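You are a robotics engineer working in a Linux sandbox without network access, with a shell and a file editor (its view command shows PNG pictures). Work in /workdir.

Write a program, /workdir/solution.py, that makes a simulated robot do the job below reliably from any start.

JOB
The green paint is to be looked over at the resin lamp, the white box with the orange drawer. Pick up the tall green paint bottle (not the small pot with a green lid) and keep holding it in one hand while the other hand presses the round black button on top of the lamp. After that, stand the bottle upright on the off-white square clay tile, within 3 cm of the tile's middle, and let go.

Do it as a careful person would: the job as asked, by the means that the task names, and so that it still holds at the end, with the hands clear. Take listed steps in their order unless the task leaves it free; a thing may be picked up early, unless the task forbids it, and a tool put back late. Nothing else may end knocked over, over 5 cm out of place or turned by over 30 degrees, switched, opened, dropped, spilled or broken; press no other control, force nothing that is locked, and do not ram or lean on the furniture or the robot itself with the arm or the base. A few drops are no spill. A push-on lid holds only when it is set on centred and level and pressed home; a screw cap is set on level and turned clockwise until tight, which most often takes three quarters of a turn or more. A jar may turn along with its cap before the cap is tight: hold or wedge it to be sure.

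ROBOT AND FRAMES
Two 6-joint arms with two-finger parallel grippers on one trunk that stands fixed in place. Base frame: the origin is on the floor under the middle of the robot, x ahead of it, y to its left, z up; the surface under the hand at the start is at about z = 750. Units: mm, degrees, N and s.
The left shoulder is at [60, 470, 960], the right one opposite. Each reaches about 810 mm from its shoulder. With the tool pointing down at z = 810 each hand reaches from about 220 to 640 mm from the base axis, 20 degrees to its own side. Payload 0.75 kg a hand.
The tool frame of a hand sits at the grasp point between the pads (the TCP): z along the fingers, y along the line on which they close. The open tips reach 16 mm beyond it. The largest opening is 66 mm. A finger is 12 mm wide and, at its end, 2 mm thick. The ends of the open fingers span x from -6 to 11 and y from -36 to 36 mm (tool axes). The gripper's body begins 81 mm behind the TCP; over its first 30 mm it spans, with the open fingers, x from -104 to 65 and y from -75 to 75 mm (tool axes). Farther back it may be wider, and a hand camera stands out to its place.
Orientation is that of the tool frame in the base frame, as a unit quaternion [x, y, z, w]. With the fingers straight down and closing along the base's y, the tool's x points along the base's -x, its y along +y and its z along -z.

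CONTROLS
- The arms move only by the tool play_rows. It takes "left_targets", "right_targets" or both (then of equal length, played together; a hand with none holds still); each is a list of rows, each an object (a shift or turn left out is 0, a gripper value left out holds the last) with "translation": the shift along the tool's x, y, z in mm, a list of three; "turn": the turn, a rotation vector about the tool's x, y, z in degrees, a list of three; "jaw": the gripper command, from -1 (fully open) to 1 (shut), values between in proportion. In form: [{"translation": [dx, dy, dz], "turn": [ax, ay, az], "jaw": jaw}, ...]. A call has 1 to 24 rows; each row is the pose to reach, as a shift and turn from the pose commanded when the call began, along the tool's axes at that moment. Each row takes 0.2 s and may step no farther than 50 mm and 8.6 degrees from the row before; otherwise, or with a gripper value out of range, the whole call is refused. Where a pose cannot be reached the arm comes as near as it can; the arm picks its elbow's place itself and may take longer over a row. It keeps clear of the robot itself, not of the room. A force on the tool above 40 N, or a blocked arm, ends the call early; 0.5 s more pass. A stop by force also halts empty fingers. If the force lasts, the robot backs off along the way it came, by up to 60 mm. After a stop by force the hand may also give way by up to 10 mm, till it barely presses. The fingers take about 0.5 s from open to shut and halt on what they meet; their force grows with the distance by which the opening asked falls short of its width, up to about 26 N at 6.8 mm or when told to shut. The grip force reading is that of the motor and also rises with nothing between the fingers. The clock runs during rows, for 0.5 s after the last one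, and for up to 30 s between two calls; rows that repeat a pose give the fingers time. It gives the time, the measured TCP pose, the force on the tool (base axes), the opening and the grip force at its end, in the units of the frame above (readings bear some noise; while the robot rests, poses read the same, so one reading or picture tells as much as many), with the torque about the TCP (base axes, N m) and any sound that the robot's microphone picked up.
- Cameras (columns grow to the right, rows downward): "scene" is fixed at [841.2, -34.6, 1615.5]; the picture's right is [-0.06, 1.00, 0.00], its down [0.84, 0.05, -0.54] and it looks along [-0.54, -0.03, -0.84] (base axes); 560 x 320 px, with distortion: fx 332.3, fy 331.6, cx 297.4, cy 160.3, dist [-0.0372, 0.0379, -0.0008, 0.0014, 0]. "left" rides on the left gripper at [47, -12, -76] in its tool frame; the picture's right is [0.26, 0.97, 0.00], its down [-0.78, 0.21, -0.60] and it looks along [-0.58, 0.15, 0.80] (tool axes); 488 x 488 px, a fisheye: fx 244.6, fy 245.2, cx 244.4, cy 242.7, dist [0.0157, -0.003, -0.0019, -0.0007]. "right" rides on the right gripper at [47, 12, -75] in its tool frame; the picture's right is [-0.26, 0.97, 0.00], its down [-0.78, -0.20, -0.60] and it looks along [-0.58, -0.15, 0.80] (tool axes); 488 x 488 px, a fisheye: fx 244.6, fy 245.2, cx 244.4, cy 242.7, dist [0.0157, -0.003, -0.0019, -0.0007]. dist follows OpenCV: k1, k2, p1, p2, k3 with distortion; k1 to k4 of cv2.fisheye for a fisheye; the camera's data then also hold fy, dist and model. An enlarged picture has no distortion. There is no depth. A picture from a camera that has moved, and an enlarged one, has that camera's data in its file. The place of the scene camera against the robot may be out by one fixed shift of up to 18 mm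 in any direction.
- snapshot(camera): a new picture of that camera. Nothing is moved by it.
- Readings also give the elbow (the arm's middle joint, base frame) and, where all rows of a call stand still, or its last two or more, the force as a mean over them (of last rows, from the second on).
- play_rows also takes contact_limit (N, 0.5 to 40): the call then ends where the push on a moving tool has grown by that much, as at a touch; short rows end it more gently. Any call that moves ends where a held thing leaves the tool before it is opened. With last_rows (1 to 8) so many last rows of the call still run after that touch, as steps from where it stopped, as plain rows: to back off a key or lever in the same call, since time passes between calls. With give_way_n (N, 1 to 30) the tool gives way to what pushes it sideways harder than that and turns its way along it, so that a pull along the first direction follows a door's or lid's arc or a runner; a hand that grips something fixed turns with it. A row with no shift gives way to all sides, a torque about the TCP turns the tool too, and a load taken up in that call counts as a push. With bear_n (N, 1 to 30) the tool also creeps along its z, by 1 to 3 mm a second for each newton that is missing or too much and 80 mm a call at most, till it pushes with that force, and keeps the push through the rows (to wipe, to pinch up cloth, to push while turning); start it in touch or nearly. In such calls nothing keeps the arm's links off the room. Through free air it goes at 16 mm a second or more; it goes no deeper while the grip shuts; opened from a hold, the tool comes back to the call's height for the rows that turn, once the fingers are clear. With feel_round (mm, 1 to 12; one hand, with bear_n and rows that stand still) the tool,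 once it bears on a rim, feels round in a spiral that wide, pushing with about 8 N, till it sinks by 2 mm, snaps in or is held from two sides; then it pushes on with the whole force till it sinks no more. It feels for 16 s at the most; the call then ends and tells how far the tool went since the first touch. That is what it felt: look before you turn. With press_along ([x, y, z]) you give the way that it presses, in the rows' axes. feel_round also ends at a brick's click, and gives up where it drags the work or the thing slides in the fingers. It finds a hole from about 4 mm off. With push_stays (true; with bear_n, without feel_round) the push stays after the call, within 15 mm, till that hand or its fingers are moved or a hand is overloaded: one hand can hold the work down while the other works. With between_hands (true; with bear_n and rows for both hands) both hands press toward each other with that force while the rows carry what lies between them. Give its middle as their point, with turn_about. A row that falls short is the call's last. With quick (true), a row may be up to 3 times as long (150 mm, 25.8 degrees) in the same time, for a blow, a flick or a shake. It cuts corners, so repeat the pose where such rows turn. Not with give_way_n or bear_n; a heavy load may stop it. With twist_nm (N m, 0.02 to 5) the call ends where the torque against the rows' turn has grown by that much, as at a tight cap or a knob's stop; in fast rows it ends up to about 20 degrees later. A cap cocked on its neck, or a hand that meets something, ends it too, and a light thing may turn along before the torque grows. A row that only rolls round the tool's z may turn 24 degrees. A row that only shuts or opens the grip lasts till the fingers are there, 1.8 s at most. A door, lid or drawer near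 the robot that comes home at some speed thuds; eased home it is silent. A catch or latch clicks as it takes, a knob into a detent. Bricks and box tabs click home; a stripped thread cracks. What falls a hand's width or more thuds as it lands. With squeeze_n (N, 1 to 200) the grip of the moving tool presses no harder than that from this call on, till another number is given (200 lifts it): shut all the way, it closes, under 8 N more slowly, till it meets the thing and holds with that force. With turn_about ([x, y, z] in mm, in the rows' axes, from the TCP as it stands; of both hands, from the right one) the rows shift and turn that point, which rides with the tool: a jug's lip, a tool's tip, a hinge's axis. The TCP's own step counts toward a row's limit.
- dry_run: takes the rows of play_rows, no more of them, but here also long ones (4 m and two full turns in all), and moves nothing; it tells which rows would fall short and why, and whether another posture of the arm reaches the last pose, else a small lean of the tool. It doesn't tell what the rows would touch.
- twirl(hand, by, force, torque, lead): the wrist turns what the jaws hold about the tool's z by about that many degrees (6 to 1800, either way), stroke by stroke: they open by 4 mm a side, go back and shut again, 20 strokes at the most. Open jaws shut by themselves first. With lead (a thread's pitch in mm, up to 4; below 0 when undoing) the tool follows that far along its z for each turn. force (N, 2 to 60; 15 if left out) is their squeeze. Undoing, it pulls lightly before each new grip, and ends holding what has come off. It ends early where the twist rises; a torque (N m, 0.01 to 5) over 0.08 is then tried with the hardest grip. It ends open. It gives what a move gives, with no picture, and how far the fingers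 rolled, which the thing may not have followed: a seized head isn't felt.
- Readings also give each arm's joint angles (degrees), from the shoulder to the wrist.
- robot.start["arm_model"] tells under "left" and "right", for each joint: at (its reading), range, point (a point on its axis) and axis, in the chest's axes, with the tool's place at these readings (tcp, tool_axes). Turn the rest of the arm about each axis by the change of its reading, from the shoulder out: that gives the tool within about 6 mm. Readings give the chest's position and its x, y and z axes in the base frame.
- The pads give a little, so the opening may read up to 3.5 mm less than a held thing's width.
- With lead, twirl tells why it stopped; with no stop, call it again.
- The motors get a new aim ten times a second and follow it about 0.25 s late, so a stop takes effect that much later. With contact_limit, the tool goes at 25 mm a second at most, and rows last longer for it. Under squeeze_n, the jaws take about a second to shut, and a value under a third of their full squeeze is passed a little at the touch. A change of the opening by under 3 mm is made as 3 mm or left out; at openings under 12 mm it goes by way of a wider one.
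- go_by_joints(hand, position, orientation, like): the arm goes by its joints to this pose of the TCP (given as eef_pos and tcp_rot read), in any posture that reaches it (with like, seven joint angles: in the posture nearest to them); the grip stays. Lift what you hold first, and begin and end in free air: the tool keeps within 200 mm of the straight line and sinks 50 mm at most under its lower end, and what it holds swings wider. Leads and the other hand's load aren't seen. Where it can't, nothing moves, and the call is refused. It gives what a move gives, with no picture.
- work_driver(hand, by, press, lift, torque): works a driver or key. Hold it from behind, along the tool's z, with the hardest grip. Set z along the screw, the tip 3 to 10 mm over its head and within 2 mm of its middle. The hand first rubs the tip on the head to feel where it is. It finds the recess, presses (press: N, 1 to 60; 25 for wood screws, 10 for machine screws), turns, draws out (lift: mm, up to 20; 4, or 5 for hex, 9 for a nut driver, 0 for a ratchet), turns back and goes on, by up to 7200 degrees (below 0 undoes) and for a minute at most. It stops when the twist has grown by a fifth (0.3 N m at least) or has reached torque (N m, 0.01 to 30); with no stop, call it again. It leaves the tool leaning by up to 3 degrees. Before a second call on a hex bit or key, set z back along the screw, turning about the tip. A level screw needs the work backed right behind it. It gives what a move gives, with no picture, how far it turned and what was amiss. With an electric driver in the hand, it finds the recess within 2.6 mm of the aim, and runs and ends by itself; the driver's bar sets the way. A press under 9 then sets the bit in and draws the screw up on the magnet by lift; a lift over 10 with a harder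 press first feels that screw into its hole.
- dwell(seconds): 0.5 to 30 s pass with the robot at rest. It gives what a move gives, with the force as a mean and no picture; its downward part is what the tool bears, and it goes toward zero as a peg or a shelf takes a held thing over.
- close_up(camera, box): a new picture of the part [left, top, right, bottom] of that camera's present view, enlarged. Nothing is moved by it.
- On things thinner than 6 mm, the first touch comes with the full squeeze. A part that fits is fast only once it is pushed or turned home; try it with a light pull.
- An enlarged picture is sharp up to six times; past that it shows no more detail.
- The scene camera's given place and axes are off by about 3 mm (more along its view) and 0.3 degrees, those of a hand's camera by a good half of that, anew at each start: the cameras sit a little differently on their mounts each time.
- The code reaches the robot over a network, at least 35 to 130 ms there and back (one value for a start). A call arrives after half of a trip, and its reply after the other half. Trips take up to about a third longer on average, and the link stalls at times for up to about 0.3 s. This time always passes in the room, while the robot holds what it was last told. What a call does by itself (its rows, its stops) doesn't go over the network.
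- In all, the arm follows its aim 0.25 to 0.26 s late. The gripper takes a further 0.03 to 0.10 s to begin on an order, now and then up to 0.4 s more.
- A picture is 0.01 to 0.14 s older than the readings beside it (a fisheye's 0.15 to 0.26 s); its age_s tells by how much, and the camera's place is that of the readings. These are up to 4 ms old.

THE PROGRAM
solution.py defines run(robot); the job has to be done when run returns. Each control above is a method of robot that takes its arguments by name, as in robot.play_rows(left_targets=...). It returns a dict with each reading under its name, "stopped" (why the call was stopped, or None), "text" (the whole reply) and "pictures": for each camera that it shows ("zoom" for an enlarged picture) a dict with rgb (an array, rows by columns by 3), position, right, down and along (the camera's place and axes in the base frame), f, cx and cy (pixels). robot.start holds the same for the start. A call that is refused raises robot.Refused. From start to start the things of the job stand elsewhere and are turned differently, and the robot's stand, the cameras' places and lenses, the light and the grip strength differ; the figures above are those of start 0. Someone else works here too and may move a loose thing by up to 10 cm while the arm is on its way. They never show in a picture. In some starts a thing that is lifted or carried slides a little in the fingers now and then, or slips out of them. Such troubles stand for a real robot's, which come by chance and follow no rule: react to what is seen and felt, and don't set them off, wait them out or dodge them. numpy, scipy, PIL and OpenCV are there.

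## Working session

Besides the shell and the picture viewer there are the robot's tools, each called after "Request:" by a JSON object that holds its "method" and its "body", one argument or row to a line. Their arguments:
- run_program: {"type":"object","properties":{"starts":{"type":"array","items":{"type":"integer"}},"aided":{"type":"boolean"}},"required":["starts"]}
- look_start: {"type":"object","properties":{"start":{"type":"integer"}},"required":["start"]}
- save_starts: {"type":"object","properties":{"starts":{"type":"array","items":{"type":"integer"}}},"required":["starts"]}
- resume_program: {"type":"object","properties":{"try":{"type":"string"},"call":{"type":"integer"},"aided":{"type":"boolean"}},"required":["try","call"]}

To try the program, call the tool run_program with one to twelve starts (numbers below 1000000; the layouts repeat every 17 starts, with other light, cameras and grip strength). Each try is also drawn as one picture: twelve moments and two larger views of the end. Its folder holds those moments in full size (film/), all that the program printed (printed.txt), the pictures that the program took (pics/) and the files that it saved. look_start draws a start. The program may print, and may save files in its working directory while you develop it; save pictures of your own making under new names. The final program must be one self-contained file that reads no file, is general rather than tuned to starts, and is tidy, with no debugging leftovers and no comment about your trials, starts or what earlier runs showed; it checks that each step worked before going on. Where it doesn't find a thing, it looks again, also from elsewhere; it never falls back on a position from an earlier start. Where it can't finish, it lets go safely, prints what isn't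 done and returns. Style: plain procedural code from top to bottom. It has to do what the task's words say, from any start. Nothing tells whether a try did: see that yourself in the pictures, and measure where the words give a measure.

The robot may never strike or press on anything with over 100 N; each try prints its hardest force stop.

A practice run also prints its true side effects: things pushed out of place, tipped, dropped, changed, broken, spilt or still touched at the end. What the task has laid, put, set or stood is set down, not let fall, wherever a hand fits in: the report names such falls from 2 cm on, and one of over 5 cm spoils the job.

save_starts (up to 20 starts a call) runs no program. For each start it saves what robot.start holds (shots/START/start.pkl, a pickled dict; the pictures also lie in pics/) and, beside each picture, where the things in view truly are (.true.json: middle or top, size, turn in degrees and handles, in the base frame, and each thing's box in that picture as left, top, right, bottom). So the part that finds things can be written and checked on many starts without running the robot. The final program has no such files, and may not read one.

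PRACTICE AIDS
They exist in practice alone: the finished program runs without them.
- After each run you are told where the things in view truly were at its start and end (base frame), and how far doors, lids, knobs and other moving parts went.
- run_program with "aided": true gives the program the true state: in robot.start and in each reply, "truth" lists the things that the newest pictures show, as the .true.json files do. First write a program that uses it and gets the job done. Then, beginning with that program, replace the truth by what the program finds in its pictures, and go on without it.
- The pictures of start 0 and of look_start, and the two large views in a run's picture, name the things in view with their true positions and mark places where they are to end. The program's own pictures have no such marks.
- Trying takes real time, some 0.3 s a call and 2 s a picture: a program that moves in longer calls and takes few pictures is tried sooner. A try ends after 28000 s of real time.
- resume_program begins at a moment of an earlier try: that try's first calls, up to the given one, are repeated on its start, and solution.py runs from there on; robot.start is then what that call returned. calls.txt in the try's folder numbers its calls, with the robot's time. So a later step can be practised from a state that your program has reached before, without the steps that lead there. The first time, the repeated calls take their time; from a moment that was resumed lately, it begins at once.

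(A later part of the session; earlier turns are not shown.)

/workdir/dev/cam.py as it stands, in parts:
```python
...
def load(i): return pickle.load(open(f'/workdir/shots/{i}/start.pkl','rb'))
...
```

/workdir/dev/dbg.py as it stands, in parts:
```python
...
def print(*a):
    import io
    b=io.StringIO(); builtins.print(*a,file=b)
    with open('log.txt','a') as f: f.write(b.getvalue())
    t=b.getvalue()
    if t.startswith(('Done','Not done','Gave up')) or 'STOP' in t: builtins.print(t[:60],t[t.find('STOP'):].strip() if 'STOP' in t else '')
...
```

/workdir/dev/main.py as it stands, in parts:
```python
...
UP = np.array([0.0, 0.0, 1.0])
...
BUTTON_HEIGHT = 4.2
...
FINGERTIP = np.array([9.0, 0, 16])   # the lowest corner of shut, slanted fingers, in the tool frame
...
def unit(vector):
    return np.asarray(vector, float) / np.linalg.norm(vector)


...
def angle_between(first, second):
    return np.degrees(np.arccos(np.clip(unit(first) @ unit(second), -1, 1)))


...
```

```bash
cd /workdir && cat dev/main.py
```

```text
"""Hold the green paint bottle, press the lamp's button, stand the bottle on the tile.

The scene camera tells roughly where things are. The hand cameras then guide the fingers:
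a solid model of each thing is fitted to the picture, which gives its place against the hand.
Lengths are in mm, angles in degrees, and places are in the base frame as the readings give it.
"""
import cv2
import numpy as np
from scipy.spatial.transform import Rotation

UP = np.array([0.0, 0.0, 1.0])
TABLE = 750.0
TILE_HEIGHT = 8.0
LAMP_HEIGHT = 90.0
BUTTON_HEIGHT = 4.2
BOTTLE_RADIUS = 17.0

# A model is a cross-section and a stack of (height, half width, paint of the part above).
ANGLES = np.linspace(0, 2 * np.pi, 32, endpoint=False)
ROUND = np.column_stack([np.cos(ANGLES), np.sin(ANGLES)])
SQUARE = ROUND / np.sum(ROUND ** 12, axis=1, keepdims=True) ** (1 / 12)
BOTTLE = (ROUND, [(0, 15.5, 1), (2.5, 16.8, 1), (18.5, 16.8, 0), (58, 16.8, 1), (73, 16.8, 1),
                  (79, 14.3, 1), (84.5, 11, 0), (90, 12, 0), (101, 12, 0)])
TILE = (SQUARE, [(1, 37, 1), (5, 37.5, 1), (TILE_HEIGHT, 35, 1)])
BUTTON = (ROUND, [(0, 10.8, 1), (BUTTON_HEIGHT, 10.8, 1)])

SIDE = {"left": 1, "right": -1}
SHOULDER = {"left": np.array([60.0, 470, 960]), "right": np.array([60.0, -470, 960])}
ARM_LENGTH = 606.0                   # shoulder to wrist, stretched
HAND_LENGTH = 200.0                  # wrist to TCP
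STAND_FRONT = 200.0                  # below its top, the hand has to stay ahead of the robot's stand
FINGERTIP = np.array([9.0, 0, 16])   # the lowest corner of shut, slanted fingers, in the tool frame
HAND_CORNERS = np.array([[x, y, -81] for x in (-30, 65) for y in (-75, 75)])
GRASP_HEIGHT = 46.0                  # on the bottle, from its foot
NECK_HEIGHT = 88.0
LIFT = 70.0

readings = {}    # the robot's latest readings
aims = {}        # each hand's commanded pose, which the soft joints trail


# ---------------------------------------------------------------- cameras

def unit(vector):
    return np.asarray(vector, float) / np.linalg.norm(vector)


def frame_about(axis):
    """A frame whose z is this axis, turned as little as possible from the base frame."""
    return Rotation.align_vectors([axis], [UP])[0].as_matrix()


def camera_axes(picture):
    return np.array([picture["right"], picture["down"], picture["along"]], float)


def lens(picture):
    matrix = np.array([[picture["f"], 0, picture["cx"]],
                       [0, picture.get("fy", picture["f"]), picture["cy"]], [0, 0, 1.0]])
    return matrix, np.array(picture.get("dist", np.zeros(5)), float)


def project(picture, points):
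    """Pixels of these points; those behind the camera land far outside the picture."""
    local = (np.reshape(points, (-1, 3)) - picture["position"]) @ camera_axes(picture).T
    flat = np.clip(local[:, :2] / np.maximum(local[:, 2:], 1e-3), -20, 20)
    matrix, dist = lens(picture)
    if picture.get("model") == "fisheye":
        return cv2.fisheye.distortPoints(flat[:, None], matrix, dist)[:, 0]
    if dist.any():
        flat = np.column_stack([flat, np.ones(len(flat))])
        return cv2.projectPoints(flat, np.zeros(3), np.zeros(3), matrix, dist)[0][:, 0]
    return flat * np.diag(matrix)[:2] + matrix[:2, 2]


def on_level(picture, pixel, height):
    """Where the ray of this pixel meets a level plane, or None if not within the arms' range."""
    undistort = cv2.fisheye.undistortPoints if picture.get("model") == "fisheye" else cv2.undistortPoints
    flat = undistort(np.array([[pixel]], float), *lens(picture))[0, 0]
    ray = np.append(flat, 1.0) @ camera_axes(picture)
    length = (height - picture["position"][2]) / ray[2]
    point = picture["position"] + length * ray
    return point if length > 0 and 100 < point[0] < 900 and abs(point[1]) < 800 else None


def aimed(picture, point, radius, size):
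    """A small undistorted picture of what lies within this radius of the point."""
    along = unit(point - picture["position"])
    right = unit(np.cross(picture["down"], along))
    down = np.cross(along, right)
    focal = size / 2 * np.linalg.norm(point - picture["position"]) / radius
    middle = (size - 1) / 2
    grid = (np.indices((size, size)).reshape(2, -1).T - middle) / focal
    pixels = project(picture, picture["position"] + along + grid @ np.array([down, right]))
    rgb = cv2.remap(picture["rgb"], pixels.reshape(size, size, 2).astype(np.float32), None, cv2.INTER_LINEAR)
    return {"position": picture["position"], "right": right, "down": down, "along": along,
            "f": focal, "cx": middle, "cy": middle, "rgb": rgb.astype(np.float32)}


# ---------------------------------------------------------------- fitting models to pictures

def render(view, model, foot, frame, solid=False):
    """The painted parts of the model (or all of it) as the view would show them, from 0 to 1."""
    section, stack = model
    rings = np.array([foot + height * frame[:, 2] + width * section @ frame[:, :2].T
                      for height, width, _ in stack])
    pixels = project(view, rings).reshape(len(stack), -1, 2)
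    size = len(view["rgb"])
    canvas = np.zeros((4 * size, 4 * size), np.uint8)
    eye = (view["position"] - foot) @ frame[:, 2]
    for k in sorted(range(len(stack) - 1), key=lambda k: -max(stack[k][0] - eye, eye - stack[k + 1][0])):
        hull = cv2.convexHull(np.round((pixels[k:k + 2].reshape(-1, 2) * 4 + 1.5) * 16).astype(np.int32))
        cv2.fillConvexPoly(canvas, hull, 255 * int(solid or stack[k][2]), shift=4)
    return cv2.resize(canvas, (size, size), interpolation=cv2.INTER_AREA).astype(np.float32) / 255


def grown(mask, pixels):
    return cv2.distanceTransform((mask < 0.5).astype(np.uint8), cv2.DIST_L2, 3) <= pixels


def overlap(drawn, seen, known):
    """How well the drawn and the seen agree on the known pixels, from 0 to 1."""
    if (drawn * known).sum() < 0.3 * drawn.sum():
        return 0.0
    return float((np.minimum(drawn, seen) * known).sum() / ((np.maximum(drawn, seen) * known).sum() + 1e-6))


def sighting(foot, frame, score=0.0, shown=0.0):
    """A thing's place and turn, how well it fits the picture, and how much of it is in view."""
    return {"foot": foot, "frame": frame, "score": score, "shown": shown}


def fit(view, model, seen, known, foot, frame, hold_height, hold_tilt):
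    """Shift and turn the model till it looks as seen. The holds keep its height and its tilt."""
    half = model[1][-1][0] / 2
    middle = foot + half * frame[:, 2]
    step = np.linalg.norm(middle - view["position"]) / view["f"] * 0.6
    holds = np.diag([0.02, 0.02, hold_height, hold_tilt, hold_tilt, 0.02]) ** 2

    def placed(x):
        turned = frame @ Rotation.from_rotvec(x[3:] / 50).as_matrix()
        return middle + x[:3] - half * turned[:, 2], turned

    def misfit(x):
        return cv2.GaussianBlur((render(view, model, *placed(x)) - seen) * near, (0, 0), blur).ravel() * blur ** 0.5

    x = np.zeros(6)
    for blur in (6, 6, 4, 4, 2.5, 2.5, 1.5, 1.5, 1.5):
        near = known * grown(render(view, model, *placed(x), solid=True), 4 * blur)
        slopes = np.array([misfit(x + step * e) - misfit(x - step * e) for e in np.eye(6)]) / (2 * step)
        change = np.linalg.solve(slopes @ slopes.T + holds + 0.01 * np.eye(6), slopes @ misfit(x) + holds @ x)
        x -= change / max(1.0, np.linalg.norm(change) / 15)
    foot, frame = placed(x)
    drawn = render(view, model, foot, frame)
    return sighting(foot, frame, overlap(drawn, seen, near), (drawn * known).sum() / (drawn.sum() + 1e-6))


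def blobs(mask, least):
    """Middles and areas of the connected parts of a mask, the largest first."""
    _, _, stats, middles = cv2.connectedComponentsWithStats(mask.astype(np.uint8))
    found = [(middle, stat[4]) for middle, stat in zip(middles[1:], stats[1:]) if stat[4] >= least]
    return sorted(found, key=lambda blob: -blob[1])


def true_area(picture, point, area):
    """The area in square mm, across the view, of so many pixels at this point."""
    return area * (np.linalg.norm(point - picture["position"]) / picture["f"]) ** 2


def ranked(sightings, least):
    return sorted((s for s in sightings if s["score"] >= least), key=lambda s: -s["score"])


def height_hold(picture):
    """From afar a thing's size says little of its distance, so its height is taken as known."""
    return 5.0 if picture["position"][2] > TABLE + 500 else 0.05


# ---------------------------------------------------------------- the bottle

def greenness(rgb):
    red, green, blue = np.moveaxis(rgb.astype(np.float32), 2, 0)
    return np.clip(((green - np.maximum(red, blue)) / (green + 20) - 0.04) / 0.16, 0, 1)


def bottle_view(picture, middle, radius, size):
    """A view, its green, and where it is not hidden by the robot's dark parts."""
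    view = aimed(picture, middle, radius, size)
    seen = greenness(view["rgb"])
    brightest = view["rgb"].max(axis=2)
    grey = brightest - view["rgb"].min(axis=2) < 0.3 * brightest + 4
    hidden = grey & (brightest < 0.4 * np.percentile(brightest, 97)) & (seen < 0.5)
    return view, seen, ~grown(cv2.morphologyEx(hidden.astype(np.uint8), cv2.MORPH_OPEN, np.ones((3, 3))), 1)


def fit_bottle(picture, foot, frame):
    view, seen, known = bottle_view(picture, foot + 45 * frame[:, 2], 80, 128)
    hold = height_hold(picture)
    bottle = fit(view, BOTTLE, seen, known, foot, frame, hold, max(0.1, hold / 3))
    pose = bottle["foot"], bottle["frame"]
    white = (render(view, BOTTLE, *pose, solid=True) - render(view, BOTTLE, *pose) > 0.9) & known
    colours = view["rgb"][white]
    if len(colours) < 30 or np.percentile(colours.min(axis=1) / (colours.max(axis=1) + 1), 85) < 0.6:
        bottle["score"] = 0.0
    return bottle


def spot_bottle(picture):
    """What may be the bottle, standing or lying, anywhere on the table in this picture."""
    lying = [frame_about([np.cos(angle), np.sin(angle), 0]) for angle in ANGLES[::2]]
    sightings = []
    for pixel, area in blobs(greenness(picture["rgb"]) > 0.5, 15)[:12]:
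        high = on_level(picture, pixel, TABLE + 68)
        low = on_level(picture, pixel, TABLE + BOTTLE_RADIUS)
        if high is None or low is None or not 150 < true_area(picture, high, area) < 2500:
            continue
        sightings.append(fit_bottle(picture, high - 68 * UP, np.eye(3)))
        view, seen, known = bottle_view(picture, low, 90, 64)
        frame = max(lying, key=lambda f: overlap(render(view, BOTTLE, low - 70 * f[:, 2], f), seen, known))
        sightings.append(fit_bottle(picture, low - 70 * frame[:, 2], frame))
    return ranked(sightings, 0.45)


# ---------------------------------------------------------------- the tile

def fit_tile(picture, foot, frame, bottle=None):
    """The tile near this place. A bottle that may hide part of it is left out of the picture."""
    view = aimed(picture, foot + 4 * UP, 85, 128)
    pale = view["rgb"].min(axis=2)
    known = view["rgb"].max(axis=2) > 0.2 * np.percentile(pale, 97)
    if bottle is not None:
        known &= ~grown(render(view, BOTTLE, bottle["foot"], bottle["frame"], solid=True), 3)
    inside = render(view, TILE, foot, frame) > 0.5
    around = grown(inside, 14) & ~inside
    if min((inside & known).sum(), (around & known).sum()) < 100:
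        return sighting(foot, frame)
    light, ground = np.percentile(pale[inside & known], 70), np.percentile(pale[around & known], 35)
    seen = np.clip((pale - ground) / max(light - ground, 30) * 2.5 - 0.6, 0, 1)
    turns = [frame @ Rotation.from_euler("z", angle, degrees=True).as_matrix() for angle in (0, 30, 60)]
    return ranked([fit(view, TILE, seen, known, foot, turn, height_hold(picture), 1.0) for turn in turns], 0)[0]


def spot_tile(picture, bottle=None):
    """What may be the tile, anywhere on the table in this picture."""
    pale = cv2.GaussianBlur(picture["rgb"].min(axis=2), (0, 0), 1)
    places = []
    for level in range(230, 70, -20):
        for pixel, area in blobs(pale > level, 60):
            point = on_level(picture, pixel, TABLE + TILE_HEIGHT)
            if point is None or any(np.linalg.norm(point - other) < 25 for other in places):
                continue
            slant = abs(unit(point - picture["position"])[2])
            if 2500 < true_area(picture, point, area) / slant < 10000:
                places.append(point)
    tiles = [fit_tile(picture, point - TILE_HEIGHT * UP, np.eye(3), bottle) for point in places]
    return ranked([tile for tile in tiles if tile["shown"] > 0.7], 0.7)


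def follow_tile(picture, tile, bottle):
    """The tile seen anew; as it was if its place is out of view; None if it has left that place."""
    seen = fit_tile(picture, tile["foot"], tile["frame"], bottle)
    dbg_see("tile", seen, "left")  #D
    if seen["shown"] < 0.35:
        return tile
    return seen if seen["score"] > 0.8 and np.linalg.norm(seen["foot"] - tile["foot"]) < 18 else None


# ---------------------------------------------------------------- the button

def fit_button(picture, foot, frame):
    """The black disc near this place; it counts only if it has plain white all round it."""
    view = aimed(picture, foot, 36, 96)
    light = view["rgb"].max(axis=2)
    white = np.percentile(light, 65)
    sightings = [sighting(foot, frame)]
    for level in (0.4, 0.55, 0.7):
        dark = cv2.morphologyEx((light < level * white).astype(np.uint8), cv2.MORPH_CLOSE, np.ones((3, 3)))
        outlines = cv2.findContours(dark, cv2.RETR_EXTERNAL, cv2.CHAIN_APPROX_NONE)[0]
        hulls = [cv2.convexHull(outline) for outline in outlines if 0 < outline.min() and outline.max() < 95]
        if not hulls:
            continue
        seen = cv2.fillConvexPoly(np.zeros_like(light), max(hulls, key=cv2.contourArea), 1.0)
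        around = view["rgb"][grown(seen, 12) & ~grown(seen, 5)]
        if seen.sum() < 100 or np.percentile(around.min(axis=1), 15) < max(0.55 * white, 70):
            continue
        tint = np.median(view["rgb"][seen > 0], axis=0) / np.median(around, axis=0)
        dbg_tint(tint)  #D
        if np.ptp(tint) < 0.25:
            sightings.append(fit(view, BUTTON, seen, np.ones_like(seen), foot, frame, height_hold(picture), 1.0))
    return ranked(sightings, 0)[0]


def spot_button(picture):
    """What may be the button, anywhere at the lamp's height in this picture."""
    light = picture["rgb"].min(axis=2)
    places = []
    for level in (200, 160, 120, 80):
        for pixel, area in blobs(light < level, 15):
            point = on_level(picture, pixel, TABLE + LAMP_HEIGHT + BUTTON_HEIGHT / 2)
            if point is None or any(np.linalg.norm(point - other) < 8 for other in places):
                continue
            if 130 < true_area(picture, point, area) < 1200:
                places.append(point)
    return ranked([fit_button(picture, point - BUTTON_HEIGHT / 2 * UP, np.eye(3)) for point in places], 0.45)


# ---------------------------------------------------------------- moving

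def pose(hand):
    return np.array(readings[hand + "_eef_pos"]), Rotation.from_quat(readings[hand + "_tcp_rot"]).as_matrix()
< truncated lines 312-531 >
... frame) for back in (0, 130)), frame)
                for cost, frame in options), key=lambda option: option[0])


def square_to(bottle, frame):
    """The frame, rolled about the fingers so that they close square to the bottle."""
    across = unit(np.cross(bottle["frame"][:, 2], frame[:, 2]))
    return np.column_stack([np.cross(across, frame[:, 2]), across, frame[:, 2]])


def close_in(robot, hand, bottle, frame):
    """Step the open fingers round the bottle, looking at each step. None if it is not where it was."""
    end = -2 if upright(bottle) else 7
    for back in (75, 35, end, end, end, end):
        frame = square_to(bottle, frame)
        waist = bottle["foot"] + GRASP_HEIGHT * bottle["frame"][:, 2]
        nudge(robot, hand, waist - back * frame[:, 2], frame)
        bottle = fit_bottle(snapshot(robot, hand), bottle["foot"], bottle["frame"])
        dbg_see("bottle", bottle, hand)  #D
        seen_at = bottle["foot"] + GRASP_HEIGHT * bottle["frame"][:, 2]
        if bottle["score"] < 0.72 or np.linalg.norm(seen_at - waist) > 18:
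            return None
        here, axes = pose(hand)
        if back == end and np.all(np.abs(axes.T @ (seen_at - here) - [0, 0, end]) < [7, 3.5, 5]):
            break
    return bottle


def pick_up(robot, hand, bottle):
    """Take the bottle and lift it. Gives the bottle as it was seen just before the grip, or None."""
    set_jaw(robot, hand, -1)
    frame = plan_grasp(hand, bottle)[1]
    waist = bottle["foot"] + GRASP_HEIGHT * bottle["frame"][:, 2]
    if not travel(robot, hand, waist - 140 * frame[:, 2] + 10 * UP, frame):
        return None
    seen = look(robot, hand, spot_bottle, fit_bottle, 0.72)
    if seen is None or np.linalg.norm(seen["foot"] - bottle["foot"]) > 50 or upright(seen) != upright(bottle):
        return None
    seen = close_in(robot, hand, seen, frame)
    if seen is None:
        withdraw(robot, hand, 100)
        return None
    set_jaw(robot, hand, 1)
    if not holds_by_waist(hand):
        set_jaw(robot, hand, -1)
        withdraw(robot, hand, 120)
        return None
    here, axes = pose(hand)
    move(robot, hand, here + LIFT * UP, axes, pace=4)
    return seen


def lift_clear(robot, hand, bottle):
    """Raise the held bottle if its foot hangs low, as after a slide in the fingers."""
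    missing = TABLE + LIFT - bottle["foot"][2]
    if missing > 15:
        here, axes = pose(hand)
        move(robot, hand, here + missing * UP, axes, pace=6)


# ---------------------------------------------------------------- setting down

def plan_standing(hand, bottle, foot, up):
    """The easiest pose of the hand in which the held bottle stands at foot, along up."""
    here, axes = pose(hand)
    held_foot = axes.T @ (bottle["foot"] - here)
    level = frame_about(bottle["frame"][:, 2]).T @ axes
    outward = heading_of(foot - SHOULDER[hand])
    options = []
    for swing in range(10, 61, 5):
        turn = Rotation.from_euler("z", outward - SIDE[hand] * swing - heading_of(level[:, 2]), degrees=True)
        frame = frame_about(up) @ turn.as_matrix() @ level
        position = foot - frame @ held_foot
        options.append((strain(hand, position, frame) + 0.05 * abs(swing - 25), position, frame))
    return min(options, key=lambda option: option[0])[1:]


def lower(robot, hand, target, frame):
    """Lower the hand in small steps, keeping above the target, till something bears the bottle."""
    heights = [pose(hand)[0][2]]
    for _ in range(22):
        here = pose(hand)[0]
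        step = np.append(0.6 * (target - here)[:2], -6 if here[2] > target[2] + 14 else -3)
        command(robot, hand, aims[hand][0] + step, aims[hand][1])
        heights.append(pose(hand)[0][2])
        if not holds(hand) or heights[-1] < target[2] - 25:
            return False
        stalled = len(heights) > 3 and heights[-4] - heights[-1] < 2.5
        pushing = heights[-1] - aims[hand][0][2] > 22
        if stalled and (pushing or (heights[0] - heights[-1] > 4 and heights[-1] < target[2] + 8)):
            return True
    return False


def let_go(robot, hand):
    command(robot, hand, aims[hand][0] + 6 * UP, aims[hand][1])
    set_jaw(robot, hand, -1)
    withdraw(robot, hand, 120)


def stand_on_table(robot, hand, up, spot=None):
    """Stand the held bottle on the table, at this spot or else at a bare one nearby, and let go."""
    here, axes = pose(hand)
    bottle = look_in_hand(hand, snapshot(robot, hand)) or sighting(here - NECK_HEIGHT * up, frame_about(up))
    target, frame = plan_standing(hand, bottle, free_spot(robot, here) if spot is None else spot, up)
    if np.linalg.norm((target - here)[:2]) > 30 and here[2] < target[2] + 35:
        move(robot, hand, np.append(here[:2], target[2] + 45), axes, pace=8)
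    travel(robot, hand, target + 40 * UP, frame, pace=15)
    for depth in (0, 25, 50):
        if not holds(hand) or lower(robot, hand, target - depth * UP, frame):
            break
    let_go(robot, hand)


def free_spot(robot, near):
    """A bare place on the table that both hands reach with ease."""
    picture = snapshot(robot, "scene")
    options = []
    for x in range(270, 400, 30):
        for y in range(-150, 1, 30):
            spot = np.array([x, y, TABLE])
            colours = aimed(picture, spot, 55, 24)["rgb"].reshape(-1, 3)
            clutter = np.ptp(np.percentile(colours, [3, 97], axis=0), axis=0).max() + max(0, 80 - colours[:, 0].mean())
            effort = sum(plan_grasp(hand, sighting(spot, np.eye(3)))[0] for hand in SIDE)
            options.append((clutter + effort + 0.05 * np.linalg.norm(spot - near), spot))
    return min(options, key=lambda option: option[0])[1]


def take_bottle(robot):
    """Get the bottle upright and well gripped in the left hand. Gives the way up as that hand sees it.

    The right hand is kept for the button, but brings the bottle nearer if the left can't reach it.
    """
    for _ in range(12):
        bottle = search(robot, spot_bottle, fit_bottle, 0.7)
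        if bottle is None:
            raise RuntimeError("the bottle was not found")
        strains = {hand: plan_grasp(hand, bottle)[0] for hand in SIDE}
        hand = "left" if strains["left"] < max(35, strains["right"]) else "right"
        dbg("take", hand, strains)  #D
        park(robot, "right" if hand == "left" else "left")
        spot = free_spot(robot, bottle["foot"]) if hand == "right" else None
        seen = pick_up(robot, hand, bottle)
        if seen is not None:
            up = seen["frame"][:, 2] if upright(seen) else UP
            held = look_in_hand(hand, snapshot(robot, hand))
            if hand == "left" and held is not None and holds_by_waist(hand):
                if upright(held):
                    lift_clear(robot, hand, held)
                else:
                    travel(robot, hand, *plan_standing(hand, held, np.append(held["foot"][:2], TABLE + LIFT), up))
                if holds_by_waist(hand):
                    return up
            if holds(hand):
                stand_on_table(robot, hand, up, spot if hand == "right" else seen["foot"] if upright(seen) else None)
            else:
                set_jaw(robot, hand, -1)
                withdraw(robot, hand, 100)
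        if hand == "right":
            park(robot, hand)
    raise RuntimeError("the bottle could not be picked up")


# ---------------------------------------------------------------- the button

def follow_button(robot, button, within):
    """The button seen anew by the right hand, or None if it is not within so far of its place."""
    seen = fit_button(snapshot(robot, "right"), button["foot"], button["frame"])
    dbg_see("button", seen, "right")  #D
    return seen if seen["score"] > 0.86 and np.linalg.norm(seen["foot"] - button["foot"]) < within else None


def push_down(robot, target):
    """Lower the fingertip till the button clicks, then press it home. True if so, with the bottle held."""
    for _ in range(26):
        here = pose("right")[0]
        position, frame = aims["right"]
        if not holds("left") or here[2] < target[2] - 9 or here[2] - position[2] > 32:
            return False
        position = position + np.append(0.7 * (target - here)[:2], -6 if here[2] > target[2] + 20 else -4)
        if "click" in command(robot, "right", position, frame)["text"]:
            dbg("click off target", pose("right")[0] - target)  #D
            command(robot, "right", aims["right"][0] - 15 * UP, frame, pace=4)
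            return holds("left")
    return False


def press_button(robot, button):
    """Press the button with the right hand's shut fingertips while the left holds the bottle."""
    for short_by in (2, 5, -2, 2):
        if not holds("left"):
            return False
        outward = heading_of(button["foot"] - SHOULDER["right"])
        frames = [tool_frame(outward, slant) for slant in range(40, 61, 2)]
        frame = min(frames, key=lambda f: strain("right", button["foot"] - f @ FINGERTIP, f))
        ahead = np.append(unit(frame[:2, 2]), 0)
        offset = BUTTON_HEIGHT * UP - frame @ FINGERTIP - short_by * ahead
        move(robot, "right", button["foot"] + offset + 95 * UP - 40 * ahead, frame, pace=20, jaw=1)
        seen = look(robot, "right", spot_button, fit_button, 0.85)
        if seen is not None:
            nudge(robot, "right", seen["foot"] + offset + 50 * UP - 22 * ahead, frame, pace=7)
            seen = follow_button(robot, seen, 35)
        if seen is None:
            park(robot, "right")
            button = search(robot, spot_button, fit_button, 0.85) or button
            continue
        nudge(robot, "right", seen["foot"] + offset + 28 * UP, frame, pace=7)
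        if pose("right")[0][2] > seen["foot"][2] + offset[2] + 15:
            seen = follow_button(robot, seen, 12) or seen
        clicked = push_down(robot, seen["foot"] + offset)
        swing_up(robot, "right")
        if clicked:
            return True
    if holds("left"):
        raise RuntimeError("the button did not click")
    return False


# ---------------------------------------------------------------- the tile

def view_tile(robot, tile, bottle, up, aside, back):
    """Hold the bottle behind and beside the tile, so that it hides none of it, and look for it."""
    position, frame = plan_standing("left", bottle, tile["foot"] + TILE_HEIGHT * UP, up)
    slant = angle_between(frame[:, 2], -UP)
    behind = position - (back + 2 * max(slant - 50, 0)) * np.append(unit(frame[:2, 2]), 0) + 65 * UP
    places = [behind + side * aside * frame[:, 1] for side in (1, -1)]
    travel(robot, "left", min(places, key=lambda p: strain("left", p, frame) + 0.2 * abs(p[0] - 330)), frame, pace=15)
    picture = snapshot(robot, "left")
    bottle = look_in_hand("left", picture)
    tiles = [fit_tile(picture, guess["foot"], frame_about(up), bottle)
             for guess in spot_tile(picture, bottle)[:2] + [tile]]
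    found = ranked([tile for tile in tiles if tile["shown"] > 0.35], 0.9)
    dbg_see("tile", found[0] if found else None, "left")  #D
    return found[0] if found else None, bottle


def bring_down(robot, tile, bottle, up):
    """Come down over the tile's middle, looking at both at each step. True if the bottle stands there."""
    for step in ("over", "near", "down"):
        position, frame = plan_standing("left", bottle, tile["foot"] + TILE_HEIGHT * up, up)
        if step == "over":
            move(robot, "left", position + 48 * up, frame, pace=10, within=15)
        elif step == "near":
            nudge(robot, "left", position + 18 * up, frame)
        elif not lower(robot, "left", position, frame):
            return False
        picture = snapshot(robot, "left")
        bottle = look_in_hand("left", picture)
        tile = follow_tile(picture, tile, bottle)
        if bottle is None or tile is None:
            return False
    return stands_on(bottle, tile, 16)


def stand_on_tile(robot, tile, up):
    """Stand the held bottle on the middle of the tile and let go. False if the grip is lost."""
    for aside, back in ((70, 45), (90, 60), (70, 45), (110, 90), (50, 30), (90, 60)):
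        tile = look(robot, "scene", spot_tile, fit_tile, 0.9) or tile
        bottle = look_in_hand("left", snapshot(robot, "left"))
        if bottle is None or not holds_by_waist("left"):
            return False
        lift_clear(robot, "left", bottle)
        seen, bottle = view_tile(robot, tile, bottle, up, aside, back)
        if bottle is None:
            return False
        if seen is None:
            tile = search(robot, spot_tile, fit_tile, 0.9) or tile
        elif bring_down(robot, seen, bottle, up):
            let_go(robot, "left")
            return True
    raise RuntimeError("the bottle could not be brought onto the tile")


def stands_on(bottle, tile, within):
    offset = tile["frame"].T @ (bottle["foot"] - tile["foot"])
    tilt = angle_between(bottle["frame"][:, 2], tile["frame"][:, 2])
    dbg("stands_on", offset, round(tilt, 1))  #D
    return np.linalg.norm(offset[:2]) < within and abs(offset[2] - TILE_HEIGHT) < 9 and tilt < 11


def is_placed(robot):
    """Whether the bottle is seen standing on the tile's middle, by the left hand or else from afar."""
    for camera in ("left", "scene"):
        picture = snapshot(robot, camera)
        for bottle in ranked(spot_bottle(picture), 0.65)[:1]:
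            tile = fit_tile(picture, bottle["foot"] - TILE_HEIGHT * UP, np.eye(3), bottle)
            dbg_see("end bottle", bottle); dbg_see("end tile", tile)  #D
            if tile["score"] > 0.85 and stands_on(bottle, tile, 24):
                return True
    return False


# ---------------------------------------------------------------- the job

def run(robot):
    dbg_start(robot)  #D
    readings.update(robot.start)
    aims.update({hand: pose(hand) for hand in SIDE})
    to_do = ["pressing the button with the bottle in hand", "standing the bottle on the tile"]
    try:
        button = search(robot, spot_button, fit_button, 0.85)
        tile = search(robot, spot_tile, fit_tile, 0.9)
        if button is None or tile is None:
            raise RuntimeError("the button was not found" if button is None else "the tile was not found")
        for _ in range(6):
            up = take_bottle(robot)
            if len(to_do) == 2:
                if press_button(robot, button):
                    del to_do[0]
                park(robot, "right")
            if len(to_do) == 1 and stand_on_tile(robot, tile, up) and is_placed(robot):
                del to_do[0]
                break
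            if holds("left"):
                stand_on_table(robot, "left", up)
    except (RuntimeError, robot.Refused) as trouble:
        print("Gave up:", trouble)
    for hand in SIDE:
        if holds(hand):
            stand_on_table(robot, hand, UP)
        rise(robot, hand)
    print("Not done: " + "; ".join(to_do) if to_do else "Done.")
```

```bash
cd /workdir && cat dev/x_aim.py && cat dev/build.sh && ls runs | tail -30 && cat dev/dbg.py
```

```text
import pickle
_data = []
_holds = holds
def holds(hand):
    return hand == "left" and _faking[0] or _holds(hand)
_faking = [False]
def _keep(robot, tag, foot):
    pic = snapshot(robot, "right")
    q = project(pic, foot)[0]
    half = 36 * pic["f"] / np.linalg.norm(foot - pic["position"])
    box = np.clip([q - half, q + half], 0, 488).astype(int).ravel().tolist()
    zoom = robot.close_up(camera="right", box=box)["pictures"]["zoom"]
    _data.append((tag, pose("right"), foot, pic, zoom))
_follow = follow_button
def follow_button(robot, button, within):
    seen = _follow(robot, button, within)
    _keep(robot, "look", (seen or button)["foot"])
    return seen
_command = command
def command(robot, hand, position, frame, pace=25, jaw=None):
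    reply = _command(robot, hand, position, frame, pace, jaw)
    if "click" in reply["text"] and _data[-1][0] == "look":
        _keep(robot, "click", _data[-1][2])
    return reply
def run(robot):
    readings.update(robot.start)
    aims.update({hand: pose(hand) for hand in SIDE})
    button = search(robot, spot_button, fit_button, 0.85)
    park(robot, "left"); park(robot, "right")
    _faking[0] = True
    press_button(robot, button)
    pickle.dump(_data, open("aim.pkl", "wb"))
#!/bin/bash
cd /workdir
if [ "$1" = final ]; then grep -v '#D$' dev/main.py | sed 's/except robot.Refused as refusal:/except robot.Refused:/' > solution.py; else cat dev/main.py dev/dbg.py $2 > solution.py; fi
python3 -c "import ast;ast.parse(open('solution.py').read())" && wc -l solution.py
015_start118
015_start119
015_start120
015_start121
015_start122
016_start123
016_start124
016_start125
016_start126
016_start127
016_start128
017_start1
017_start108
017_start12
017_start120
017_start121
017_start7
018_start1
019_start1
019_start108
019_start112
019_start114
019_start115
019_start12
019_start122
019_start126
019_start128
019_start15
019_start34
019_start7


np.set_printoptions(precision=1, suppress=True, linewidth=200)
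def dbg(*a): print(*a)
import builtins
_log=[]
def print(*a):
    import io
    b=io.StringIO(); builtins.print(*a,file=b)
    with open('log.txt','a') as f: f.write(b.getvalue())
    t=b.getvalue()
    if t.startswith(('Done','Not done','Gave up')) or 'STOP' in t: builtins.print(t[:60],t[t.find('STOP'):].strip() if 'STOP' in t else '')
def dbg_start(robot): pass
def dbg_move(h,r):
    import sys
    f=sys._getframe(1); names=[]
    while f and f.f_code.co_name!='run': names.append(f.f_code.co_name); f=f.f_back
    names=[n for n in names if n not in('command',)][:3][::-1]
    q,Q=pose(h)
    heard=[l for l in r['text'].split('\n') if l.startswith('heard') or 'short' in l]
    print('>'.join(names),h[0],r['clock'],q,'lag',aims[h][0]-q,'F',np.int32(r[h+'_ft_force']),'w',r['left_width'],'J',np.int32(r[h+'_joint angles'])[[0,1,3,4,5,6]],('STOP '+r['stopped'][:90]) if r['stopped'] else '',*[x[:120] for x in heard])
def dbg_see(n,s,h=None):
    if s is None: print('   ',n,None); return
    print('   ',n,s['foot'],'axis',np.degrees(s['frame'][:2,2]),round(s['score'],2),round(float(s['shown']),2),'' if h is None else f"tool {pose(h)[1].T@(s['foot']-pose(h)[0])}")
def dbg_glow(robot):
    return
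    r=robot.snapshot(camera='right'); print('    glow',[t['now'] for t in r.get('truth',[]) if t['name']=='resin lamp button'])

def dbg_tint(t): pass
```

```bash
cd /workdir && sed -n 308,535p dev/main.py
```

```text
def pose(hand):
    return np.array(readings[hand + "_eef_pos"]), Rotation.from_quat(readings[hand + "_tcp_rot"]).as_matrix()


def angle_between(first, second):
    return np.degrees(np.arccos(np.clip(unit(first) @ unit(second), -1, 1)))


def turn_between(first, second):
    return Rotation.from_matrix(first.T @ second).as_rotvec(degrees=True)


def tool_frame(heading, slant):
    """Fingers slanted from straight down toward the heading, closing level, the camera beneath."""
    return Rotation.from_euler("yz", [180 - slant, heading], degrees=True).as_matrix()


def heading_of(vector):
    return np.degrees(np.arctan2(vector[1], vector[0]))


def strain(hand, position, frame):
    """How far a pose is from an easy one: arm stretched or folded, wrist at a limit, stand in the way."""
    wrist = position - HAND_LENGTH * frame[:, 2] - SHOULDER[hand]
    span = np.linalg.norm(wrist)
    dip = np.arccos(min(span / ARM_LENGTH, 1)) - np.arcsin(wrist[2] / span)
    forearm = np.append(unit(wrist[:2]) * np.cos(dip), -np.sin(dip))
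    bend = angle_between(forearm, frame[:, 2])
    roll = abs(heading_of(-frame.T @ forearm))
    corners = position + HAND_CORNERS @ frame.T
    crowded = STAND_FRONT - corners[:, 0].min() if corners[:, 2].min() < TABLE + 130 else 0
    excess = [span - 540, (260 - span) / 2, (22 - bend) / 2, bend - 100, 2 * (roll - 155), crowded]
    return np.maximum(excess, 0).sum()


def rows_to(hand, position, frame, count):
    """Rows on a straight line from the hand's command to this pose, easing in and out."""
    start, axes = aims[hand]
    shift, turn = axes.T @ (position - start), turn_between(axes, frame)
    parts = np.minimum(np.arange(1, count + 2) / count, 1)
    return [{"translation": list(shift * part), "turn": list(turn * part)} for part in (3 - 2 * parts) * parts ** 2]


def command(robot, hand, position, frame, pace=25, jaw=None):
    """Send the hand's command to this pose, at about pace mm a row."""
    start, axes = aims[hand]
    turn = turn_between(axes, frame)
    count = int(np.ceil(max(np.linalg.norm(position - start) / pace, np.linalg.norm(turn) / 5, 1)))
    if count > 23:
        halfway = axes @ Rotation.from_rotvec(turn / 2, degrees=True).as_matrix()
        reply = command(robot, hand, (start + position) / 2, halfway, pace, jaw)
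        return reply if reply["stopped"] else command(robot, hand, position, frame, pace, jaw)
    rows = rows_to(hand, position, frame, count)
    if jaw is not None:
        rows = [{**row, "jaw": jaw} for row in rows]
    reply = robot.play_rows(**{hand + "_targets": rows})
    readings.update(reply)
    aims[hand] = pose(hand) if reply["stopped"] else (position, frame)
    dbg_move(hand, reply)  #D
    return reply


def nudge(robot, hand, position, frame, pace=10):
    """Go on from where the hand is, with the command as far ahead of the hand as it is now."""
    here, axes = pose(hand)
    return command(robot, hand, position + aims[hand][0] - here, frame @ axes.T @ aims[hand][1], pace)


def move(robot, hand, position, frame, pace=25, within=12, jaw=None):
    """Bring the hand to this pose, making up for what the joints trail. True if it got there."""
    reply = command(robot, hand, position, frame, pace, jaw)
    for tries_left in (2, 1, 0):
        here, axes = pose(hand)
        if np.linalg.norm(here - position) < within and np.linalg.norm(turn_between(axes, frame)) < 5:
            return True
        if not tries_left or np.linalg.norm(aims[hand][0] - here) > 45 or "left the tool" in str(reply["stopped"]):
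            return False
        reply = nudge(robot, hand, position, frame, min(pace, 15))


def rise(robot, hand):
    """Take the hand straight up, above all that stands on the table."""
    here, axes = pose(hand)
    height = TABLE + (160 if holds(hand) else 220)
    if here[2] < height - 30:
        move(robot, hand, np.append(here[:2], height), axes, pace=15, within=25)


def travel(robot, hand, position, frame, pace=25):
    """A long move in free air. Where a straight line won't do, the hand first turns, pointing down."""
    straight = robot.dry_run(**{hand + "_targets": rows_to(hand, position, frame, 20)})["text"]
    if "fall short" in straight or np.linalg.norm(turn_between(pose(hand)[1], frame)) > 110:
        dbg("by joints:", straight[:150])  #D
        rise(robot, hand)
        halt = np.array([320, 150 * SIDE[hand], pose(hand)[0][2]]), tool_frame(heading_of(frame[:, 1]) - 90, 0)
        try:
            readings.update(robot.go_by_joints(hand=hand, position=list(halt[0]), like=[50, 10, 0, 90, 0, 90, 0],
                                               orientation=list(Rotation.from_matrix(halt[1]).as_quat())))
        except robot.Refused as refusal:
            dbg("refused", refusal)  #D
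            return False
        aims[hand] = pose(hand) if readings["stopped"] else halt
        dbg_move(hand, readings)  #D
    return move(robot, hand, position, frame, pace, within=20)


def set_jaw(robot, hand, jaw):
    readings.update(robot.play_rows(**{hand + "_targets": [{"jaw": jaw}]}))
    if readings["stopped"]:
        aims[hand] = pose(hand)
    dbg_move(hand, readings)  #D


def swing_up(robot, hand):
    """Raise the arm from its shoulder alone, so that the fingertips press no harder as they leave."""
    position, frame = aims[hand]
    arm = position - SHOULDER[hand]
    turn = Rotation.from_rotvec(8 * unit(np.cross(arm, UP)), degrees=True).as_matrix()
    command(robot, hand, SHOULDER[hand] + turn @ arm, turn @ frame, pace=14)


def withdraw(robot, hand, distance):
    """Draw the open fingers back the way they point, and a little upward."""
    here, axes = pose(hand)
    move(robot, hand, here - distance * axes[:, 2] + 15 * UP, axes, pace=15, within=25)


def park(robot, hand, x=350, y=420):
    """Put the hand high up on its own side, clear of the work."""
    place = np.array([x, y * SIDE[hand], TABLE + 340])
    if np.linalg.norm(pose(hand)[0] - place) > 30:
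        rise(robot, hand)
        travel(robot, hand, place, tool_frame(-10 * SIDE[hand], 10))


def holds(hand):
    return 10 < readings[hand + "_width"] < 45


def holds_by_waist(hand):
    return 27 < readings[hand + "_width"] < 39


# ---------------------------------------------------------------- looking

def snapshot(robot, camera):
    return robot.snapshot(camera=camera)["pictures"][camera]


def look(robot, camera, spot, refit, least):
    """Look for a thing with one camera, and check from a close-up what is too far to be sure of."""
    picture = snapshot(robot, camera)
    for thing in spot(picture)[:3]:
        dbg_see("guess " + spot.__name__, thing)  #D
        middle = thing["foot"] + 30 * thing["frame"][:, 2]
        distance = np.linalg.norm(middle - picture["position"])
        if distance > 300:
            pixel, half = project(picture, middle)[0], 100 * picture["f"] / distance
            box = np.clip([pixel - half, pixel + half], 0, picture["rgb"].shape[1::-1]).astype(int)
            if min(box[1] - box[0]) < half / 2:
                continue
            enlarged = robot.close_up(camera=camera, box=box.ravel().tolist())["pictures"]["zoom"]
            thing = refit(enlarged, thing["foot"], thing["frame"])
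            dbg_see("  close-up", thing)  #D
        if thing["score"] >= least:
            return thing
    return None


def search(robot, spot, refit, least):
    """Look with the scene camera; failing that, move the free hands aside and look with them too."""
    thing = look(robot, "scene", spot, refit, least)
    for hand, x, y in (("right", 350, 420), ("left", 350, 420), ("right", 230, 250), ("left", 230, 250)):
        if thing is not None or holds(hand):
            continue
        park(robot, hand, x, y)
        thing = look(robot, "scene", spot, refit, least)
    for hand, x, y in (("right", 420, 230), ("left", 330, 100), ("right", 270, 160), ("right", 520, 330)):
        if thing is not None or holds(hand):
            continue
        travel(robot, hand, np.array([x, y * SIDE[hand], TABLE + 330]), tool_frame(-20 * SIDE[hand], 0))
        thing = look(robot, hand, spot, refit, least)
        park(robot, hand)
    return thing


def look_in_hand(hand, picture):
    """The held bottle, wherever it has slid or swung to between the fingers, or None."""
    here, axes = pose(hand)
    view, seen, known = bottle_view(picture, here + 25 * axes[:, 0], 110, 72)
    fits = []
    for slants in ((5, 15, 25), (35, 45), (55, 65), (75, 85, 95)):
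        frames = [frame_about(axes @ tool_frame(0, slant)[2]) for slant in slants]
        guesses = [(here - height * frame[:, 2], frame) for frame in frames for height in range(35, 108, 8)]
        fits.append(fit_bottle(picture, *max(guesses, key=lambda g: overlap(render(view, BOTTLE, *g), seen, known))))
    found = ranked(fits, 0.7)
    dbg_see("held", found[0] if found else None, hand)  #D
    return found[0] if found and holds(hand) else None


def upright(bottle):
    return angle_between(bottle["frame"][:, 2], UP) < 25


# ---------------------------------------------------------------- picking up

def plan_grasp(hand, bottle):
    """The easiest way to take the bottle round its waist: its strain and the hand's frame."""
    axis = bottle["frame"][:, 2]
    waist = bottle["foot"] + GRASP_HEIGHT * axis
    options = []
    if upright(bottle):
        outward = heading_of(waist - SHOULDER[hand])
        for slant in range(20, 61, 5):
            for swing in range(10, 56, 5):
                frame = tool_frame(outward - SIDE[hand] * swing, slant)
                options.append((0.2 * abs(slant - 50) + 0.05 * abs(swing - 25), frame))
    else:
        for slant in range(50, 71, 5):
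            frame = tool_frame(heading_of(axis), slant - 90)
            options.append((0.2 * abs(slant - 60), frame))
    return min(((cost + max(strain(hand, waist - back * frame[:, 2], frame) for back in (0, 130)), frame)
                for cost, frame in options), key=lambda option: option[0])


def square_to(bottle, frame):
    """The frame, rolled about the fingers so that they close square to the bottle."""
```

```bash
cd /workdir && export OMP_NUM_THREADS=1 && cat > dev/an_aim.py <<'EOF'
import sys,pickle,glob,numpy as np,cv2
sys.path.insert(0,'dev')
src=''.join(l for l in open('dev/main.py') if not l.rstrip().endswith('#D'))
exec(src)
np.set_printoptions(precision=1,suppress=True,linewidth=200)
ims=[]
for d in sorted(glob.glob('runs/%s_start*'%sys.argv[1])):
    data=pickle.load(open(d+'/aim.pkl','rb'))
    print(d,[t[0] for t in data])
    for tag,(p,R),foot,pic,zoom in data:
        tip=p+R@FINGERTIP
        ahead=np.append(unit(R[:2,2]),0); side=np.cross(UP,ahead)
        o=tip-foot-BUTTON_HEIGHT*UP
        print('  ',tag,'tip-top ahead/side/up',np.array([o@ahead,o@side,o[2]]),'slant',round(angle_between(R[:,2],-UP)), zoom['rgb'].shape)
        if tag=='click':
            im=cv2.resize(zoom['rgb'],(400,400)).copy()
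            cv2.putText(im,d[-8:],(5,20),0,0.7,(255,0,0),2)
            ims.append(im)
while len(ims)%4: ims.append(np.zeros_like(ims[0]))
cv2.imwrite('/tmp/aim.png',np.vstack([np.hstack(ims[i:i+4]) for i in range(0,len(ims),4)])[:,:,::-1])
EOF
python3 dev/an_aim.py 019
```

```text
runs/019_start1 ['look', 'look', 'click']
   look tip-top ahead/side/up [-19.3  -2.6  45.1] slant 46 (488, 488, 3)
   look tip-top ahead/side/up [-1.3 -3.  30.4] slant 47 (488, 488, 3)
   click tip-top ahead/side/up [-0.6  0.4  1.3] slant 48 (488, 488, 3)
runs/019_start108 ['look', 'look', 'click']
   look tip-top ahead/side/up [-20.    5.9  54.7] slant 47 (488, 488, 3)
   look tip-top ahead/side/up [-4.5  0.1 21.1] slant 46 (488, 488, 3)
   click tip-top ahead/side/up [ 0.9 -0.5  2.4] slant 46 (488, 488, 3)
runs/019_start112 ['look', 'look', 'click']
   look tip-top ahead/side/up [-15.    6.7  54.5] slant 61 (488, 488, 3)
   look tip-top ahead/side/up [-9.8  1.5 22.8] slant 60 (488, 488, 3)
   click tip-top ahead/side/up [-0.3  0.1  2.9] slant 60 (488, 488, 3)
runs/019_start114 ['look', 'look', 'click']
   look tip-top ahead/side/up [-21.5   1.8  48.4] slant 54 (488, 488, 3)
   look tip-top ahead/side/up [ 1.2 -0.8 29. ] slant 54 (488, 488, 3)
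   click tip-top ahead/side/up [-1.7  1.2 -1.9] slant 55 (488, 488, 3)
runs/019_start115 ['look', 'look', 'click']
   look tip-top ahead/side/up [-19.8   1.   54.8] slant 61 (488, 488, 3)
   look tip-top ahead/side/up [-10.2  -1.4  23. ] slant 59 (488, 488, 3)
   click tip-top ahead/side/up [-0.4  0.7  2.9] slant 60 (488, 488, 3)
runs/019_start12 ['look', 'look', 'click']
   look tip-top ahead/side/up [-19.   -0.7  45.2] slant 52 (488, 488, 3)
   look tip-top ahead/side/up [-0.6  0.3 29.4] slant 52 (488, 488, 3)
   click tip-top ahead/side/up [-2.2  0.7  1.3] slant 53 (488, 488, 3)
runs/019_start122 ['look', 'look', 'click']
   look tip-top ahead/side/up [-18.   -0.4  50.5] slant 52 (488, 488, 3)
   look tip-top ahead/side/up [-0.7  0.3 27.7] slant 52 (488, 488, 3)
   click tip-top ahead/side/up [-0.7  0.5 -3.1] slant 53 (488, 488, 3)
runs/019_start126 ['look', 'look', 'click']
   look tip-top ahead/side/up [-24.7   1.8  46.4] slant 50 (488, 488, 3)
   look tip-top ahead/side/up [ 0.9 -1.5 27.6] slant 51 (488, 488, 3)
   click tip-top ahead/side/up [-1.9  0.8  2. ] slant 51 (488, 488, 3)
runs/019_start128 ['look', 'look', 'click']
   look tip-top ahead/side/up [-18.1  -1.3  46.6] slant 52 (488, 488, 3)
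   look tip-top ahead/side/up [-4.4  1.2 31.3] slant 52 (488, 488, 3)
   click tip-top ahead/side/up [-1.  -0.5  1.9] slant 53 (488, 488, 3)
runs/019_start15 ['look', 'look', 'click']
   look tip-top ahead/side/up [-18.4  -3.2  45.3] slant 44 (488, 488, 3)
   look tip-top ahead/side/up [-0.9  0.  28.1] slant 44 (488, 488, 3)
   click tip-top ahead/side/up [-2.1  0.9 -2.5] slant 45 (488, 488, 3)
runs/019_start34 ['look', 'look', 'click']
   look tip-top ahead/side/up [-25.6   2.4  52.2] slant 60 (488, 488, 3)
   look tip-top ahead/side/up [-0.8 -0.6 26.7] slant 60 (488, 488, 3)
   click tip-top ahead/side/up [-2.   0.3 -0.1] slant 61 (488, 488, 3)
runs/019_start7 ['look', 'look', 'click']
   look tip-top ahead/side/up [-24.6   1.5  43.8] slant 50 (488, 488, 3)
   look tip-top ahead/side/up [ 1.2 -0.3 26.9] slant 50 (488, 488, 3)
   click tip-top ahead/side/up [-1.   0.6  1. ] slant 51 (488, 488, 3)
```

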